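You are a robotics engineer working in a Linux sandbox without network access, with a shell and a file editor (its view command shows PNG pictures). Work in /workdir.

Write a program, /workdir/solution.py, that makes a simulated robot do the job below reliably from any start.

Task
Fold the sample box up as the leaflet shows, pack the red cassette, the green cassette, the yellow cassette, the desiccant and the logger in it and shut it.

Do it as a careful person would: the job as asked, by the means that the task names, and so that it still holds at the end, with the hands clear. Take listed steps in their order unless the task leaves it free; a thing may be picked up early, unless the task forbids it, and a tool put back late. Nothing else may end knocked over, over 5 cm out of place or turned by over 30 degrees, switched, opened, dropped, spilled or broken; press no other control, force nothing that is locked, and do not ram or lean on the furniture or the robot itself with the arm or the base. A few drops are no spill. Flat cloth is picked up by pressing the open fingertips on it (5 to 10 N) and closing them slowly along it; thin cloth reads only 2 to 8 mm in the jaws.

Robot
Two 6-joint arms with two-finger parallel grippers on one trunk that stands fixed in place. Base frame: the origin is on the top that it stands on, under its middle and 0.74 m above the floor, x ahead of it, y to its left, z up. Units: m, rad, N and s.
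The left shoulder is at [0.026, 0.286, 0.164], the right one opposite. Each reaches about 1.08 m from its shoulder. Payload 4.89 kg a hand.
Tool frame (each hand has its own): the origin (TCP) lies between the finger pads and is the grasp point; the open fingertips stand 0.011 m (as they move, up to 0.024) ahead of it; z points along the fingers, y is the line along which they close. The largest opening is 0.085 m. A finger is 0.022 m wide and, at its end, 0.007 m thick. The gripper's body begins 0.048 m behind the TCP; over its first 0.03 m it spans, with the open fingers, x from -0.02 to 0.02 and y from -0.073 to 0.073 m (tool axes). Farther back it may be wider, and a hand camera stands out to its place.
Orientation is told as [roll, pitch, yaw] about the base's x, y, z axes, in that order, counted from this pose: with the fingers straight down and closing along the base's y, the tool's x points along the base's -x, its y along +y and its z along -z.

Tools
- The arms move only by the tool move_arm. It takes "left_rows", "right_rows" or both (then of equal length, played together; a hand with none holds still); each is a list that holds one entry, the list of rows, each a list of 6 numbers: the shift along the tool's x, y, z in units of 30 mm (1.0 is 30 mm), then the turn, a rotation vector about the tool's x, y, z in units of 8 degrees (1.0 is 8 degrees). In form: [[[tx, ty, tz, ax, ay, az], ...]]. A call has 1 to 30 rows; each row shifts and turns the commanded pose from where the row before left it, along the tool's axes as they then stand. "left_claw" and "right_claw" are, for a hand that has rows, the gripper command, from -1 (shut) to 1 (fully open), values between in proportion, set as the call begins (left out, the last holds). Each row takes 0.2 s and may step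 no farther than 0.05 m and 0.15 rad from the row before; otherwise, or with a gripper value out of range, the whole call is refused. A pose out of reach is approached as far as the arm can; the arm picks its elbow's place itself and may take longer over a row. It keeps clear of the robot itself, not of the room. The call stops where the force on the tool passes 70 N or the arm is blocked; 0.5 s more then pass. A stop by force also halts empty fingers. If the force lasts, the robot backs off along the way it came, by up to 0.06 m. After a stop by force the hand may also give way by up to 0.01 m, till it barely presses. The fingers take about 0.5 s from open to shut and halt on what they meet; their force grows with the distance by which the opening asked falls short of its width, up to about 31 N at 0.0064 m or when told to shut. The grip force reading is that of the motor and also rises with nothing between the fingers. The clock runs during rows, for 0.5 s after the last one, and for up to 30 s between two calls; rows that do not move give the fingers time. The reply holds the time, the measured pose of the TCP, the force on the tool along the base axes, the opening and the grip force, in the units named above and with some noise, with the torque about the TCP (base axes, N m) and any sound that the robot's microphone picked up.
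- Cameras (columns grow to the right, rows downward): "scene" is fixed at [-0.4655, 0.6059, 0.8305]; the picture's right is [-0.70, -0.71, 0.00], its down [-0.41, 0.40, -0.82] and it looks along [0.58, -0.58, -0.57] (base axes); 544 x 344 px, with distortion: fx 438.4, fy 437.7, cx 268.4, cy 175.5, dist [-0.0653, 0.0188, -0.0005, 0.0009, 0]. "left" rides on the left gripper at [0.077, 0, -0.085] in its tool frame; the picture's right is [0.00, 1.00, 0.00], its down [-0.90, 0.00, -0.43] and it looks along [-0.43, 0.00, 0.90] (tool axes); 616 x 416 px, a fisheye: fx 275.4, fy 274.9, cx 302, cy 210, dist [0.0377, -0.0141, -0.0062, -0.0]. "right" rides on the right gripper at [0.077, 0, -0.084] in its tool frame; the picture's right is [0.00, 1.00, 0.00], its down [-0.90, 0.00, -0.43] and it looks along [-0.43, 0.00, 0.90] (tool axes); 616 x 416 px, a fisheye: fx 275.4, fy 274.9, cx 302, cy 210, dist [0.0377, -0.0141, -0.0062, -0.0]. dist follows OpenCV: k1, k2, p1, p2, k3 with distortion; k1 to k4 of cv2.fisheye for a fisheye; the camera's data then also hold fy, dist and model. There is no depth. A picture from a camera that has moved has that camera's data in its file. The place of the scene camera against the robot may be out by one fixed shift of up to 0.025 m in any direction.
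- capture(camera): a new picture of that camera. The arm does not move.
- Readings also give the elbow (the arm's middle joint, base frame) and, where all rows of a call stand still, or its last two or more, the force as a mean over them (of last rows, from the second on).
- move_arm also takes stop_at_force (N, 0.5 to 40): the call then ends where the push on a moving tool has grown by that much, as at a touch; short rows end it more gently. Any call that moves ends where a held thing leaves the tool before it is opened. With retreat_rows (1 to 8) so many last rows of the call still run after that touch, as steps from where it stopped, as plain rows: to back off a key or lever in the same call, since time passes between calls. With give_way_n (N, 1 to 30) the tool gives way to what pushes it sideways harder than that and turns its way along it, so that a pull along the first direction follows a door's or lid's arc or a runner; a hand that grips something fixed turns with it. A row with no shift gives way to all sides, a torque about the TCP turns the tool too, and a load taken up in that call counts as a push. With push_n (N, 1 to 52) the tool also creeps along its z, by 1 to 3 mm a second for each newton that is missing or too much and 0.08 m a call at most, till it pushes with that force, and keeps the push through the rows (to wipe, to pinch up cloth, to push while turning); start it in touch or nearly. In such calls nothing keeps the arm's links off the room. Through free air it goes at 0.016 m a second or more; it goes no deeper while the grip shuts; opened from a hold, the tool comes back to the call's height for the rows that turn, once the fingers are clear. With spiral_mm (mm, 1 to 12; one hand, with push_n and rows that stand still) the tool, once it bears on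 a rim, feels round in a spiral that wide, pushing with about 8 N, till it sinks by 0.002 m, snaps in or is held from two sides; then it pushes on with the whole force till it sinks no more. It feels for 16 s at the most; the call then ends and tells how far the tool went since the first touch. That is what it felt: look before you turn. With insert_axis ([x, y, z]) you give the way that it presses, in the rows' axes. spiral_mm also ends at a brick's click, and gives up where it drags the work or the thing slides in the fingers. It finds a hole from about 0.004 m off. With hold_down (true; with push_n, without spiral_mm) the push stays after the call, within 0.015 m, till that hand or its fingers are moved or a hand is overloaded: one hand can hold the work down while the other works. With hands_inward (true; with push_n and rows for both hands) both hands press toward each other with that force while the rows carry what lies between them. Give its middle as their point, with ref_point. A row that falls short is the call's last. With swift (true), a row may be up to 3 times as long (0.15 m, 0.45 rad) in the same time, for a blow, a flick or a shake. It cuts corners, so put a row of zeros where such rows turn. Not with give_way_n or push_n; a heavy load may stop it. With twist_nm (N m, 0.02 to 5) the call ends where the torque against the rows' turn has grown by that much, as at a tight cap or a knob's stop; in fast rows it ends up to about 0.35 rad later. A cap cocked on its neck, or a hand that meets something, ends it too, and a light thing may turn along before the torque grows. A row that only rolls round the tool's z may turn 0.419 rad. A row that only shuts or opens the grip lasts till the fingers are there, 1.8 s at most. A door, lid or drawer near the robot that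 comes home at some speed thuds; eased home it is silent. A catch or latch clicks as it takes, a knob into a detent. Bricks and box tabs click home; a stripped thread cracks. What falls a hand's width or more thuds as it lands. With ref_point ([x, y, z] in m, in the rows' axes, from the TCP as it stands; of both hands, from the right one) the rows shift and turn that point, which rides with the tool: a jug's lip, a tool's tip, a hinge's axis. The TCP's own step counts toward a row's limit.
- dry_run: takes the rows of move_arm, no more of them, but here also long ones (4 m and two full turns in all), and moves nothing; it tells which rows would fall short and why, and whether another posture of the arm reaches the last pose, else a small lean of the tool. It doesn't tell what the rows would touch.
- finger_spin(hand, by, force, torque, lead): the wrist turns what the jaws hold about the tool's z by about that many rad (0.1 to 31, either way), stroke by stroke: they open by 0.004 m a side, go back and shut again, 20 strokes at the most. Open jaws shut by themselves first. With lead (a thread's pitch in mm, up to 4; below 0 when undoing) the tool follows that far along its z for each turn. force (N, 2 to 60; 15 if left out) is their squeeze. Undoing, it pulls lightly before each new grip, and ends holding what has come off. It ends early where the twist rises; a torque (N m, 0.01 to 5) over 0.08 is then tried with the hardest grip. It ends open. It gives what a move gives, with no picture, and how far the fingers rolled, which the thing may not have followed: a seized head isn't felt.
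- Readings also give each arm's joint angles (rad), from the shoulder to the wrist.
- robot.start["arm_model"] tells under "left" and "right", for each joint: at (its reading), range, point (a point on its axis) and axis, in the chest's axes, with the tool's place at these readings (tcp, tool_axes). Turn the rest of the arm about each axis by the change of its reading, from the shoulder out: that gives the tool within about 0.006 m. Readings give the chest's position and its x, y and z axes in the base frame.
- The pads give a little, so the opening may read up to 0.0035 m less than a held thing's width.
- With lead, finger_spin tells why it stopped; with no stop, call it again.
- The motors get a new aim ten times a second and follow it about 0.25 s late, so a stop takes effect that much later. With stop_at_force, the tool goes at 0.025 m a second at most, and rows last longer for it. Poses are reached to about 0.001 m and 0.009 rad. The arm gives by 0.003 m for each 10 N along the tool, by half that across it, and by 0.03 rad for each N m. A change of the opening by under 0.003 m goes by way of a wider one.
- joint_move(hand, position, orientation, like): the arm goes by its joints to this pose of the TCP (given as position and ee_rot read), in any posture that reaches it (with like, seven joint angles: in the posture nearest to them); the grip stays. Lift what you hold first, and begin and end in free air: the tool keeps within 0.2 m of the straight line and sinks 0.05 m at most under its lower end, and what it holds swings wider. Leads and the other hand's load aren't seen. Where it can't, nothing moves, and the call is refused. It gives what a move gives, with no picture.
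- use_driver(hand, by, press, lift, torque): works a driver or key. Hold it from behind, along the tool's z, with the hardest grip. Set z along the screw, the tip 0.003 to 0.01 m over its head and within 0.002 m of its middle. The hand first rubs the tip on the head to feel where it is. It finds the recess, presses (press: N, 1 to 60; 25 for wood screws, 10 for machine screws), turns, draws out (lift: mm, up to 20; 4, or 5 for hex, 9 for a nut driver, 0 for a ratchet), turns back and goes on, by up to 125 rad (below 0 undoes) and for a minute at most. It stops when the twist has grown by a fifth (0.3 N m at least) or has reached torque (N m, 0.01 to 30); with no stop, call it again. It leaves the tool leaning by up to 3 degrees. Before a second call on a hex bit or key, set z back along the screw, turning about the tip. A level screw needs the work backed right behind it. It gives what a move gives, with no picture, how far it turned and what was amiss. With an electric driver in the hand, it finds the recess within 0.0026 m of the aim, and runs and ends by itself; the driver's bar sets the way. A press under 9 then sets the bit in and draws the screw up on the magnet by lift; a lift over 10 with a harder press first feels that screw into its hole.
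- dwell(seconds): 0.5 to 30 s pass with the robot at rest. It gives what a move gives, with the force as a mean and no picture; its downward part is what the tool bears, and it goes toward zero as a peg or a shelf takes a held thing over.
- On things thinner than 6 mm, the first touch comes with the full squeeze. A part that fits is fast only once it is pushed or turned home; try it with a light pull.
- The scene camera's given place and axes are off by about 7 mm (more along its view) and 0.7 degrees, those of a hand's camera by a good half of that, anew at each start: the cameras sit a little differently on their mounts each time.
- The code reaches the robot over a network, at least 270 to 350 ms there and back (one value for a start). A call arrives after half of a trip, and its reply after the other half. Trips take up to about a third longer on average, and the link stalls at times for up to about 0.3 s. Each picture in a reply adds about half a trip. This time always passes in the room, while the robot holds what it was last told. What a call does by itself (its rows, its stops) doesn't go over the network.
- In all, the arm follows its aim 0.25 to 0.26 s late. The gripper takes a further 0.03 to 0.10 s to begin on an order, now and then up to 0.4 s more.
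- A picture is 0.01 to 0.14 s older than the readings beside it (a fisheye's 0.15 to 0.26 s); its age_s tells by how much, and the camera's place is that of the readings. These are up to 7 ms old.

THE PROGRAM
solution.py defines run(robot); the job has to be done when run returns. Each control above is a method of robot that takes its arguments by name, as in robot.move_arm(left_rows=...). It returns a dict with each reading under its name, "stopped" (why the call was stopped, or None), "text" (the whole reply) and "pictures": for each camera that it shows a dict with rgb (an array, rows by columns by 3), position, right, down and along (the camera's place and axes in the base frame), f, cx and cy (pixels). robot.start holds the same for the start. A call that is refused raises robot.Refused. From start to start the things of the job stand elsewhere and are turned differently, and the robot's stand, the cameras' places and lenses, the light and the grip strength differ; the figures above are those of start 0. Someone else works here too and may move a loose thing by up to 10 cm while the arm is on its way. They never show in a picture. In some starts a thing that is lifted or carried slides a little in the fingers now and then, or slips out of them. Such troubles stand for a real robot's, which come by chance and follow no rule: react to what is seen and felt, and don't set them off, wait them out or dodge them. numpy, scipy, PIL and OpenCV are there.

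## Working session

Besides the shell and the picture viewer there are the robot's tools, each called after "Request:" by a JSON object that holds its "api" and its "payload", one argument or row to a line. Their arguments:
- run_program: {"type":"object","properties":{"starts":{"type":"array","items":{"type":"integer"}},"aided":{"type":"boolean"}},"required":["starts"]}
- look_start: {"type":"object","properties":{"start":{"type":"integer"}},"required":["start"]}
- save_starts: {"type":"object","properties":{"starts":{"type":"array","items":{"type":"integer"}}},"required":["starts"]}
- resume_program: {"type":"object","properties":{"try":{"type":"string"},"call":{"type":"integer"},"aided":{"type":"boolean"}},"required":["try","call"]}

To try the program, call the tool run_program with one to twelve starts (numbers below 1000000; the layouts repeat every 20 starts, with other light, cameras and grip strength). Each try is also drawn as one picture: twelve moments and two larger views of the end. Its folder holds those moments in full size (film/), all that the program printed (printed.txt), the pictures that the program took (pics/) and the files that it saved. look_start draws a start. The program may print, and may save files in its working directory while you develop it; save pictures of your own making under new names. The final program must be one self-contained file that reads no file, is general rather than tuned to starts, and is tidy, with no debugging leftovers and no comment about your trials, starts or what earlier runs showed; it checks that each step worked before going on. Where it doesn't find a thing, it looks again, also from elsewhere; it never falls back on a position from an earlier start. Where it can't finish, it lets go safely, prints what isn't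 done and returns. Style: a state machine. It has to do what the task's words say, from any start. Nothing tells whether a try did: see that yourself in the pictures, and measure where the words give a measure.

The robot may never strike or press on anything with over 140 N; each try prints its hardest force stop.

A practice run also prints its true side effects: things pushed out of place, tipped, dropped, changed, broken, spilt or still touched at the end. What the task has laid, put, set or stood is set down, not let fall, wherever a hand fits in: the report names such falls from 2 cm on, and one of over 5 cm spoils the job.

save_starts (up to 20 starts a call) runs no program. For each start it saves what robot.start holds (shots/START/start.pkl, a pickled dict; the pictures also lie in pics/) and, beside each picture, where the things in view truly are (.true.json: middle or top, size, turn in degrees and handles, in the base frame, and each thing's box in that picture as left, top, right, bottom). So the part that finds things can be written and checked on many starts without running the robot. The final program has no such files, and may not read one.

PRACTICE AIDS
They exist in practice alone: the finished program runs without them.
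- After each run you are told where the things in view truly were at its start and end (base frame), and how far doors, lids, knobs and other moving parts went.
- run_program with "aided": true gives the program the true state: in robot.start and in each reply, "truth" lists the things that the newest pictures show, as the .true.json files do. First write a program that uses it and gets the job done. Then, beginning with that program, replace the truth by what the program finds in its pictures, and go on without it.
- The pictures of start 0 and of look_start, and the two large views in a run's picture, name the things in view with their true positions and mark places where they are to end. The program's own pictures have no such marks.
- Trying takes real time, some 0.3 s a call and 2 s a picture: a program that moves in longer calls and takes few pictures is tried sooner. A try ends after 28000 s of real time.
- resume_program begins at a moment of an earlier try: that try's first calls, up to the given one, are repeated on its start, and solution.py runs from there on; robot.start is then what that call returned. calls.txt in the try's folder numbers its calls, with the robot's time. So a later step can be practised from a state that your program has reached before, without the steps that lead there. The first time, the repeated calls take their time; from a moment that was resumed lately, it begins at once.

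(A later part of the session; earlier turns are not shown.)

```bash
        self.gently('right', map(behind, (5, 15, 25, 35)), 0.01)
        arms.grip('left', 0.04)
        arms.shift('left', -0.06 * arms.aim['left'][1][:, 2])
        arms.go('left', self.at('left', [0.07, 0.14, 0.15], upright('left', 18, 10), opening=0), opening=0)
        self.gently('right', map(behind, (45, 55, 60, 65)), 0.01)
        self.box.update({'back wall': 90., 'lid': 62.})
        view = arms.view('left')
        box, matched, _ = fit_box([view], self.box, {'x': 0.003, 'y': 0.008, 'yaw': 0.02, 'lid': 4., 'flap': 6.})
        require(matched > 0.5 and box['lid'] > 45, 'the lid has not come over')
        self.box = box

    def tuck_flap(self):
        """The left fingertip bends the flap in and takes it down behind the front wall; the right one backs the box."""
        arms, X = self.arms, 0.025
        axes, back = upright('left', 18, 10), upright('right', 0, -15)

        def on_flap(lid, flap, along=0.018):
            Y, z = [-END_Y, WALL] + polar(LID_LENGTH, lid) + polar(along, lid - flap) + polar(CARD / 2, lid - flap + 90)
            return self.at('left', [X, Y, z], axes, leading_corner(axes, [0, 1, 0]) * [1, 0, 0])

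        def behind(Y, z):
            return self.at('right', [X, Y, z], back, leading_corner(back, [0, -1, 0]) * [1, 0, 0])

        arms.go('left', on_flap(28, 30, 0.025))
        self.gently('left', [on_flap(28, 66)], 0.004)
        self.step_by('right', [0, -0.015, 0.015], step=0.005)
        arms.go('right', behind(-0.11, 0.1), behind(-0.11, 0.04))
        self.gently('right', [behind(-END_Y - 0.001, 0.04)], 0.004)
        self.gently('left', [on_flap(*angles) for angles in ((28, 80), (26, 92), (22, 104), (18, 106), (14, 106), (11, 104), (9, 102), (7.5, 100))], 0.004, 12)
        self.step_by('left', [0, 0.012, 0.001], step=0.002, still=2)
        self.step_by('left', [0, 0.012, 0.01], step=0.005)
        arms.go('left', self.at('left', [X, 0.11, 0.11], axes), self.at('left', [X, 0.06, 0.11], axes), step=0.02)
        arms.go('left', self.at('left', [X, 0.06, 0.054], axes), touch=8, step=0.004)
        arms.wait(2)
        self.step_by('right', [0, -0.02, 0], step=0.005)
        self.step_by('left', [0, 0, 0.03], step=0.004)


def run(robot):
    Job(robot).run()
EOF
python - <<'EOF'
s=open('d_items.py').read()
a=s.index('    def mask(self, view):'); b=s.index('    def overlap(')
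s=s[:a]+'''    def patches(self, view):
        """The pixels of each patch of this thing's colour, with its holes filled."""
        hue, saturation, _ = cv2.split(cv2.cvtColor(cv2.GaussianBlur(view.rgb, (0, 0), 0.6), cv2.COLOR_RGB2HSV))
        middle, spread, vivid = self.hue
        mask = (np.abs((hue - middle + 180) % 360 - 180) < spread) & (saturation > vivid) & (view.light > 0.13)
        outlines, nesting = cv2.findContours(mask.astype(np.uint8), cv2.RETR_CCOMP, cv2.CHAIN_APPROX_SIMPLE)
        for k, outline in enumerate(outlines):
            if nesting[0, k, 3] < 0 and 50 < cv2.contourArea(cv2.convexHull(outline)) < 30000:
                yield np.argwhere(cv2.fillConvexPoly(np.zeros(mask.shape, np.uint8), cv2.convexHull(outline), 1))[:, ::-1]

'''+s[b:]
s=s.replace('''        count, labels, stats, _ = cv2.connectedComponentsWithStats(self.mask(view).astype(np.uint8))
        found = []
        for k in range(1, count):
            if not 60 < stats[k, cv2.CC_STAT_AREA] < 30000:
                continue
            blob = np.argwhere(labels == k)[:, ::-1]
''','''        found = []
        for blob in self.patches(view):
''').replace("if fit[0] > 0.55:","if fit[0] > 0.7:")
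s=s.replace("def find(self, views, level=0., near=None, within=0.03):","def find(self, views, level=0., near=None, agreeing=1):").replace("fit[1] - near) < within]","fit[1] - near) < 0.03]")
s=s.replace('''        weights = weights * together[np.argmax(together @ weights)]
''','''        weights = weights * together[np.argmax(together @ weights)]
        if np.count_nonzero(weights) < agreeing:
            return False
''')
s=s.replace("def obstacles(self, others):","def obstacles(self, others, lowest=0.02):").replace("self.heights > 0.02","self.heights > lowest")
open('d_items.py','w').write(s)
EOF
cat > /workdir/dev/harness.py <<'EOF'
"""dev wrapper: logs estimates against truth, saves views"""
import glob,pickle,sys,time,traceback,os
src=''.join(open(f).read() for f in sorted(glob.glob('/workdir/src/*.py')))
open('whole.py','w').write(src)
exec(compile(src,os.path.abspath('whole.py'),'exec'))
TN={'left lid wing':'left wing','right lid wing':'right wing','lid flap':'flap'}
SH={'left side':'LS','right side':'RS','left front ear':'LFE','right front ear':'RFE','left back ear':'LBE','right back ear':'RBE','front wall':'FW','wall top':'WT','inner wall':'IW','back wall':'BW','lid':'LID','flap':'FL','left wing':'LW','right wing':'RW'}
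class Spy:
    def __init__(s,r):
        s.r=r; s.start=r.start; s.Refused=r.Refused; s.n=0; s.T={}; s.fresh={}; s.note(r.start); s.caps=[]; s.job=None; s.state=''
    def note(s,r):
        s.fresh={TN.get(n:=t['name'].replace('sample box ',''),n):t for t in r.get('truth') or []} or s.fresh; s.T.update(s.fresh)
    def ang(s): return ' '.join(f"{SH[n]}={t['now']:.0f}" for n,t in sorted(s.fresh.items()) if 'now' in t and abs(t['now'])>=.8)
    def __getattr__(s,name):
        def f(**k):
            r=getattr(s.r,name)(**k); s.n+=1; s.note(r)
            if name=='capture':
                p={a:b for a,b in r['pictures'][k['camera']].items()}
                s.caps.append(dict(n=s.n,state=s.state,hand=k['camera'],pic=p,truth=r.get('truth'),T=dict(s.T),box=dict(s.job.box) if s.job.box else None,locked=s.job.locked))
            elif name=='dry_run':
                if 'short' in r['text']: log(f'  #{s.n} dry',r['text'][:160].replace('\n',' '),f='moves.txt')
            else:
                ex=' '.join(l for l in r['text'].split('\n') if not l.startswith(('t:','left_','right_','chest','left joints allow','right joints allow','head pan','stops so far')))
                ex=ex.replace('the force on the tool changed by as much as was asked','TOUCH').split('; the commanded')[0]
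                st=[x.name for x in traceback.extract_stack() if x.filename.endswith('whole.py')]
                st=[x for x in st if x not in('run','move','go','travel','shift','step_by','grip')]
                for h in HANDS:
                    if h+'_rows' in k or (name=='dwell' and h=='left'):
                        R=tool_axes(r[h+'_ee_rot']); p=np.array(r[h+'_position'])+R[:,2]*tip_ahead(r[h+'_opening']); F=np.array(r[h+'_force'])
                        b=s.T.get('sample box'); bs=''
                        if b: Q=yawed(-np.radians(b['yaw']+180)); p=Q@(p-[*b['centre'][:2],0]); F=Q@F; bs=f"B({b['centre'][0]*1000:.0f},{b['centre'][1]*1000:.0f},{b['yaw']%360-180:.0f}{',t%d'%b['tilt'] if b['tilt'] else ''})"
                        log(f'#{s.n}','.'.join(st[-2:]),h[0],*(f'{v*1000:.1f}' for v in p),'F',*F.round(0).astype(int),f"o{r[h+'_opening']*1000:.1f}",ex[:170],'|',bs,s.ang(),f='moves.txt')
                if ex and 'TOUCH' not in ex: log(f'  #{s.n}','.'.join(st[-2:]),ex[:200])
            return r
        return f
def log(*a,f='log.txt'):
    with open(f,'a') as o: print(*a,file=o)
def compare(spy,job,tag):
    b=job.box; t=spy.T.get('sample box')
    if not t: log(f'  #{spy.n}',tag,f"est({b['x']*1000:.0f},{b['y']*1000:.0f},{np.degrees(b['yaw']):.0f})",*[f'{SH[n]}={b[n]:.0f}' for n in HINGES if abs(b[n])>1 and not(job.locked and b[n]==90)]); return
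    e=[(b['x']-t['centre'][0])*1000,(b['y']-t['centre'][1])*1000,np.degrees(wrap(b['yaw']-np.radians(t['yaw']+180)))]
    off=[f"{SH[n]}={b[n]:.0f}/{spy.fresh[n]['now']:.0f}" for n in HINGES if n in spy.fresh and abs(b[n]-spy.fresh[n]['now'])>6]
    log(f'  #{spy.n}',tag,f"({t['centre'][0]*1000:.0f},{t['centre'][1]*1000:.0f},{t['yaw']%360-180:.0f}) err",*(f'{v:.1f}' for v in e),'BIG' if max(abs(e[0]),abs(e[1]))>2 or abs(e[2])>1.3 else '',*off)
STATES=[n for n,f in vars(Job).items() if callable(f) and f.__code__.co_argcount==1 and n not in('run','let_go','rest_right','pinch_front','start_lid','raise_lid','tuck_flap')]
class Halt(BaseException): pass
def dev(robot,resume=None,stop=None):
    spy=Spy(robot); job=spy.job=Job(spy)
    def wrapf(n,before=None,after=None):
        f=getattr(job,n)
        def g(*a,**k):
            if before: before(n,a)
            try: r=f(*a,**k)
            except Trouble as t:
                if n in STATES: log('!! TROUBLE',n,f'#{spy.n}',t)
                raise
            if after: after(n,a,r)
            return r
        setattr(job,n,g)
    def enter(n,a):
        if n==stop: raise Halt
        spy.state=n; log(f'== {n} #{spy.n} t={job.arms.reply["t"]:.0f}',spy.ang()); log('==',n,f='moves.txt')
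        d={k:v for k,v in vars(job).items() if k!='arms' and not callable(v)}
        d=dict(d,items=[vars(i) for i in job.items],clutter=job.clutter and vars(job.clutter))
        pickle.dump((n,spy.n,d,{k:v for k,v in vars(job.arms).items() if k not in('robot','reply')}),open(f'st_{spy.n}.pkl','wb'))
    for n in STATES: wrapf(n,enter)
    for n in ('read_box','glance','raise_lid'): wrapf(n,None,lambda n,a,r:compare(spy,job,n+(' FAIL' if r is False else '')))
    def ilog(n,a,r):
        it=a[0]; t=spy.T.get(it.name)
        log(f'  #{spy.n}',n,it.name,it.place.round(3),r or '',('err',((it.place-t['centre'][:2])*1000).round(1).tolist(),'z',t['centre'][2],'tilt',t['tilt']) if t else '')
    for n in ('pick','set_down','seek'): wrapf(n,None,ilog)
    if resume:
        n,k,d,ar=pickle.load(open(resume,'rb')); spy.n=k
        for i,v in zip(job.items,d.pop('items')): vars(i).update(v)
        c=d.pop('clutter'); job.clutter=Clutter.__new__(Clutter); vars(job.clutter).update(c); vars(job).update(d); vars(job.arms).update(ar)
        job.survey=lambda:n
    try: job.run()
    except Halt: pass
    except Exception: log(traceback.format_exc()[-900:]); raise
    finally:
        pickle.dump((spy.caps,job.arms.mounts),open('caps.pkl','wb')); log('END',f'#{spy.n}',spy.ang(),'cpu',round(time.process_time()))
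EOF
cd /workdir && cat > solution.py <<'EOF'
import sys; sys.path.insert(0,'/workdir/dev')
def run(robot):
    import harness
    harness.dev(robot)
EOF
cat > l.sh <<'EOF'
#!/bin/bash
# l.sh [pattern of run dirs] : show logs of the newest run
n=$(ls -d /workdir/runs/*/ | sort -V | tail -1 | xargs basename | cut -d_ -f1)
for d in /workdir/runs/${n}_start${1:-*}/; do echo "#### $(basename $d)"; grep -v "${2:-XXXX}" $d/log.txt | cut -c1-${3:-200}; done
EOF
chmod +x l.sh; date
```

```text
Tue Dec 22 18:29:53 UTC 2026
```

Request:
{"api": "run_program", "payload": {
  "starts": [31],
  "aided": true
}}

```text
start 31: the program ran to its end; ended at 586 s after 251 calls; force stops 1, the hardest at 70 N; side effects: none; picture: runs/065_start31/film.png
truly, at the start (base frame, m): sample box middle [0.149, -0.244, 0.002], turned -163.0 degrees; red cassette middle [0.44, 0.359, 0.016], turned -123.0 degrees; sample box inside top [0.149, -0.246, 0.003], turned -163.0 degrees; green cassette middle [0.416, 0.028, 0.016], turned -44.0 degrees; yellow cassette middle [0.335, 0.054, 0.016], turned -41.0 degrees; desiccant middle [0.335, 0.224, 0.015], turned 68.0 degrees; logger middle [0.575, 0.084, 0.01], turned 126.0 degrees; salt pot middle [0.459, 0.115, 0.03], turned -79.0 degrees; leaflet middle [0.48, -0.339, 0.133], turned -89.0 degrees; weighing dish middle [0.579, 0.275, 0.012], turned -95.0 degrees; spare beaker middle [0.518, -0.005, 0.048], turned -93.0 degrees; sample box left back ear middle [0.283, -0.32, 0.002], turned to 0.0 degrees (shut 90.0, open 0.0); sample box left side middle [0.251, -0.213, 0.002], turned to 0.0 degrees (shut 90.0, open 0.0); sample box left lid wing middle [0.306, -0.428, 0.002], turned to 0.0 degrees (shut 90.0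, open 0.0); sample box left front ear middle [0.218, -0.106, 0.002], turned to -0.0 degrees (shut 90.0, open 0.0)
truly, at the end (base frame, m): sample box middle [0.197, -0.029, 0.002], turned 176.0 degrees; red cassette middle [0.44, 0.359, 0.016], turned -123.0 degrees; sample box inside top [0.197, -0.031, 0.003], turned 176.0 degrees; green cassette middle [0.416, 0.028, 0.016], turned -44.0 degrees; yellow cassette middle [0.335, 0.054, 0.016], turned -41.0 degrees; desiccant middle [0.335, 0.224, 0.015], turned 68.0 degrees; logger middle [0.575, 0.084, 0.01], turned 126.0 degrees; sample box inner wall middle [0.205, 0.076, 0.058], turned to 82.4 degrees (shut 90.0, open 0.0); sample box wall top middle [0.206, 0.094, 0.04], turned to 14.6 degrees (shut 90.0, open 0.0); sample box right front ear middle [0.143, 0.059, 0.033], turned to 89.0 degrees (shut 90.0, open 0.0); sample box front wall middle [0.205, 0.075, 0.019], turned to 45.3 degrees (shut 90.0, open 0.0); sample box left front ear middle [0.262, 0.05, 0.033], turned to 88.5 degrees (shut 90.0, open 0.0); sample box right side middle [0.109, -0.023, 0.026], turned to 74.6 degrees (shut 90.0, open 0.0); sample box left side middle [0.284, -0.036, 0.026], turned to 75.5 degrees (shut 90.0, open 0.0); sample box left back ear middle [0.252, -0.127, 0.032], turned to 69.6 degrees (shut 90.0, open 0.0); sample box right back ear middle [0.117, -0.129, 0.03], turned to 37.1 degrees (shut 90.0, open 0.0)
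truly, parts that move: sample box left back ear turns from 90 (shut) to 0 (open) degrees: 0 at the start, 0 to 161.2 on the way, 69.6 at the end; sample box left side turns from 90 (shut) to 0 (open) degrees: 0 at the start, 0 to 128.9 on the way, 75.5 at the end; sample box left lid wing turns from 90 (shut) to 0 (open) degrees: 0 at the start, 0 to 1.4 on the way, 1.4 at the end; sample box left front ear turns from 90 (shut) to 0 (open) degrees: -0 at the start, -0 to 162.9 on the way, 88.5 at the end; sample box front wall turns from 90 (shut) to 0 (open) degrees: -0 at the start, -0 to 91.3 on the way, 45.3 at the end; sample box wall top turns from 90 (shut) to 0 (open) degrees: -0 at the start, -0 to 59.3 on the way, 14.6 at the end; sample box inner wall turns from 90 (shut) to 0 (open) degrees: 0 at the start, 0 to 138.7 on the way, 82.4 at the end; sample box right side turns from 90 (shut) to 0 (open) degrees: 0 at the start, 0 to 127.6 on the way, 74.6 at the end
press_tabs: something is in the way of the fingers
press_tabs: something is in the way of the fingers
press_tabs: the box is not to be seen as it should be
press_tabs: stopped in row 7 (left hand): the force on the tool passed its limit at 70 N (the readings are from after the stop); the commanded pose is now the measured one
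Not done: press tabs and what follows it.
```

```bash
cd /workdir; ./l.sh
```

```text
#### 065_start31
== survey #0 t=0 
== clear_the_way #30 t=68 
== square_the_blank #32 t=74 
  #37 read_box (149,-244,17) err 0.0 -0.3 0.2 
  #43 square_the_blank.lift_off stopped in row 2 (left hand): the held thing left the tool
  #50 read_box (125,-176,9) err 0.1 -0.9 0.7 
  #56 square_the_blank.lift_off stopped in row 2 (left hand): the held thing left the tool
  #63 read_box (107,-166,4) err 0.1 -0.5 0.1 
== fold_left_side #63 t=133 
  #67 glance (107,-166,4) err 0.1 -0.5 0.2 
  #83 read_box (107,-165,4) err 0.3 -0.8 0.0 
== fold_right_side #83 t=190 LS=75
  #93 read_box (164,-179,0) err 1.1 -1.2 0.5 
  #98 glance (165,-180,0) err 0.6 2.4 0.3 BIG
  #114 read_box (166,-181,0) err 1.1 -1.0 0.6 
== fold_back_ears #114 t=270 LS=75
  #124 read_box (170,-18,0) err 0.0 -1.0 0.3 
  #128 glance (170,-18,0) err -0.8 -0.9 0.6 
  #142 read_box (170,-18,0) err 0.4 -0.7 0.5 
== fold_front_ears #142 t=342 LBE=88 LS=68
  #146 glance (171,-18,0) err -0.0 -0.7 0.7 
  #160 read_box (171,-18,0) err -0.2 -0.3 0.6 
== raise_front_wall #160 t=391 LBE=88 LFE=88 LS=68 RFE=89
  #164 glance (171,-17,0) err 0.6 -1.2 0.8 
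  #179 read_box (171,-17,1) err 0.3 -0.3 -0.1  FW=56/37 WT=0/30
== roll_front_wall #179 t=442 FW=37 IW=1 LBE=88 LFE=88 LS=68 RFE=89 WT=30
  #183 glance (171,-17,0) err 0.3 -1.3 0.9  LS=90/82
  #190 roll_front_wall stopped in row 4 (left hand): the held thing left the tool
  #192 roll_front_wall stopped in row 4 (left hand): the held thing left the tool
== press_tabs #200 t=486 BW=10 FW=82 IW=96 LBE=63 LFE=89 LS=87 RBE=63 RFE=89 WT=30
!! TROUBLE press_tabs #206 something is in the way of the fingers
== press_tabs #209 t=505 FW=52 IW=82 LBE=69 LFE=88 RBE=37 RFE=88 RS=75 WT=11
!! TROUBLE press_tabs #219 something is in the way of the fingers
== press_tabs #221 t=528 FW=49 IW=82 LBE=70 LFE=88 RBE=37 RFE=89 RS=75 WT=15
  #239 read_box FAIL (196,-25,-4) err -24.7 6.7 4.9 BIG FW=90/46 WT=90/14 IW=90/82 LS=90/76 LBE=90/70
  #244 read_box FAIL (196,-25,-4) err -24.7 6.7 4.9 BIG FW=90/46 WT=90/14 IW=90/82 LS=90/76 LBE=90/70
!! TROUBLE press_tabs #244 the box is not to be seen as it should be
== press_tabs #246 t=574 FW=46 IW=82 LBE=70 LFE=89 LS=76 LW=1 RFE=89 WT=14
  #249 press_tabs stopped in row 7 (left hand): the force on the tool passed its limit at 70 N (the readings are from after the stop)
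!! TROUBLE press_tabs #249 stopped in row 7 (left hand): the force on the tool passed its limit at 70 N (the readings are from after the stop); the commanded pose is now the measured one
END #251 FW=45 IW=82 LBE=70 LFE=88 LS=76 RBE=37 RFE=89 RS=75 WT=15 cpu 9
```

```bash
cd /workdir; wc -l src/*.py dev/*.py; cat src/a_geom.py src/b_model.py
```

```text
    50 src/a_geom.py
    83 src/b_model.py
   187 src/c_vision.py
   163 src/d_items.py
   147 src/e_arms.py
   350 src/f_job.py
   377 src/g_states.py
    88 dev/core.py
    80 dev/harness.py
    29 dev/layouts.py
   127 dev/lib.py
    11 dev/o1.py
    14 dev/o2.py
     9 dev/o3.py
    35 dev/o4.py
    17 dev/o5.py
    15 dev/o6.py
    12 dev/show.py
   163 dev/steps.py
    30 dev/vt.py
  1987 total
"""Fold a mailer box from its flat blank, pack five things in it and shut it.

The job is a state machine (class Job).  Each state acts, looks at what it did and names the next state.
The box is found by fitting the outline of a hinged model to the hand cameras' pictures.
Box frame: origin in the middle of the floor, Y toward the front wall, X toward the left side, z up.
Lengths are in m; angles are in degrees unless they are a yaw, which is in rad.
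"""
import cv2
import numpy as np
from scipy import ndimage
from scipy.spatial.transform import Rotation

HANDS = ('left', 'right')
UP = np.array([0., 0., 1.])


# ---------------------------------------------------------------- geometry

def turn(vector):
    return Rotation.from_rotvec(np.asarray(vector, float)).as_matrix()


def yawed(yaw):
    c, s = np.cos(yaw), np.sin(yaw)
    return np.array([[c, -s, 0], [s, c, 0], [0, 0, 1.]])


def wrap(yaw):
    return (yaw + np.pi) % (2 * np.pi) - np.pi


def polar(radius, angle):
    return radius * np.array([np.cos(np.radians(angle)), np.sin(np.radians(angle))])


def tool_axes(roll_pitch_yaw):
    return Rotation.from_euler('xyz', roll_pitch_yaw).as_matrix() @ np.diag([-1., 1., -1.])


def attitude(azimuth, lean_x=0., lean_y=0.):
    """Fingers down, the camera on the side of azimuth, the hand's body leaning toward +x and +y."""
    return turn(np.radians([-lean_y, lean_x, 0])) @ tool_axes([0, 0, np.radians(azimuth) - np.pi])


def tip_ahead(opening):
    """How far the fingertips stand ahead of the TCP; they swing on parallel links."""
    across = 0.037 - (0.085 - np.clip(opening, 0, 0.085)) / 2
    return 0.011 + np.sqrt(0.05745 ** 2 - across ** 2) - 0.04395


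# ---------------------------------------------------------------- the box's model

CARD = 0.003
SIDE_X, END_Y, EAR_Y, WALL = 0.0815, 0.0865, 0.0835, 0.052
SIDE_LENGTH, FRONT_LENGTH, LID_LENGTH, FLAP_LENGTH = 0.05, 0.1045, 0.163, 0.04
WING_X, WING_LENGTH, LID_Y, FLAP_Y = 0.077, 0.04, -0.137, -0.3
SIDES = {'left': 1, 'right': -1}


def cut_pattern():
    """name: (parent, a point of the crease, the way out from the crease, outline), all on the flat blank."""
    def whole(half):
        return half + [(-x, y) for x, y in half[::-1]]

    panels = {
        'floor': (None, None, None, whole([(SIDE_X, -END_Y), (SIDE_X, END_Y)])),
        'front wall': ('floor', (0, END_Y), (0, 1), whole([(SIDE_X, END_Y), (SIDE_X, 0.137)])),
        'wall top': ('front wall', (0, 0.137), (0, 1), whole([(0.079, 0.137), (0.079, 0.143)])),
        'inner wall': ('wall top', (0, 0.143), (0, 1), whole([(0.079, 0.143), (0.0765, 0.191), (0.062, 0.191), (0.06, 0.194), (0.028, 0.194), (0.026, 0.191)])),
        'back wall': ('floor', (0, -END_Y), (0, -1), whole([(SIDE_X, -END_Y), (SIDE_X, LID_Y)])),
        'lid': ('back wall', (0, LID_Y), (0, -1), whole([(WING_X, LID_Y), (WING_X, FLAP_Y)])),
        'flap': ('lid', (0, FLAP_Y), (0, -1), whole([(0.072, FLAP_Y), (0.062, -0.34)])),
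    }
    side = [(SIDE_X, -EAR_Y), (0.1315, -EAR_Y), (0.1315, EAR_Y), (SIDE_X, EAR_Y)]
    ear = [(0.0845, EAR_Y), (0.129, EAR_Y), (0.129, 0.1235), (0.12, 0.1415), (0.0845, 0.1415)]
    wing = [(WING_X, -0.142), (0.089, -0.147), (0.101, -0.159), (0.11, -0.172), (0.117, -0.187), (0.117, -0.277), (WING_X, -0.294)]
    for name, s in SIDES.items():
        panels[f'{name} side'] = ('floor', (s * SIDE_X, 0), (s, 0), [(s * x, y) for x, y in side])
        panels[f'{name} wing'] = ('lid', (s * WING_X, 0), (s, 0), [(s * x, y) for x, y in wing])
        for end, e in (('front', 1), ('back', -1)):
            panels[f'{name} {end} ear'] = (f'{name} side', (0, e * EAR_Y), (0, e), [(s * x, e * y) for x, y in ear])
    return panels


def rim(outline, spacing=0.006):
    """Points round an outline, corners included, and the outline's direction at each (zero at corners)."""
    points, directions = [], []
    for a, b in zip(np.array(outline, float), np.roll(outline, -1, axis=0)):
        length = np.linalg.norm(b - a)
        count = max(2, round(length / spacing))
        points += [a + (b - a) * k / count for k in range(count)]
        directions += [(b - a) / length * (k > 0) for k in range(count)]
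    return np.pad(points, ((0, 0), (0, 1))), np.pad(directions, ((0, 0), (0, 1)))


PANELS = cut_pattern()
HINGES = [name for name in PANELS if name != 'floor']
RIMS = {name: rim(panel[3]) for name, panel in PANELS.items()}


def place_panels(box):
    """Turn and shift of each panel for a box: a dict of x, y, yaw, tilt and the hinges' angles."""
    tilted = turn([np.radians(box['tilt']), 0, 0])
    pivot = np.array([0, -END_Y, 0])
    R = yawed(box['yaw'])
    placed = {'floor': (R @ tilted, np.array([box['x'], box['y'], 0]) + R @ (pivot - tilted @ pivot))}
    for name in HINGES:
        parent, point, out, _ = PANELS[name]
        R, t = placed[parent]
        c, s = np.cos(np.radians(box[name])), np.sin(np.radians(box[name]))
        out = np.array([*out, 0.])
        fold = np.eye(3) + (c - 1) * (np.outer(out, out) + np.outer(UP, UP)) + s * (np.outer(UP, out) - np.outer(out, UP))
        point = np.array([*point, CARD / 2])
        placed[name] = (R @ fold, t + R @ (point - fold @ point))
    return placed


def rim_points(box):
    """All rim points in the base frame, as [under face, upper face], and the rims' directions."""
    placed = place_panels(box)
    under, upper, along = [], [], []
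    for name, (points, directions) in RIMS.items():
        R, t = placed[name]
        under.append(points @ R.T + t)
        upper.append(under[-1] + CARD * R[:, 2])
        along.append(directions @ R.T)
    return np.array([np.vstack(under), np.vstack(upper)]), np.vstack(along)


def flat_box(x=0., y=0., yaw=0.):
    return {'x': x, 'y': y, 'yaw': yaw, 'tilt': 0., **{name: 0. for name in HINGES}}
```

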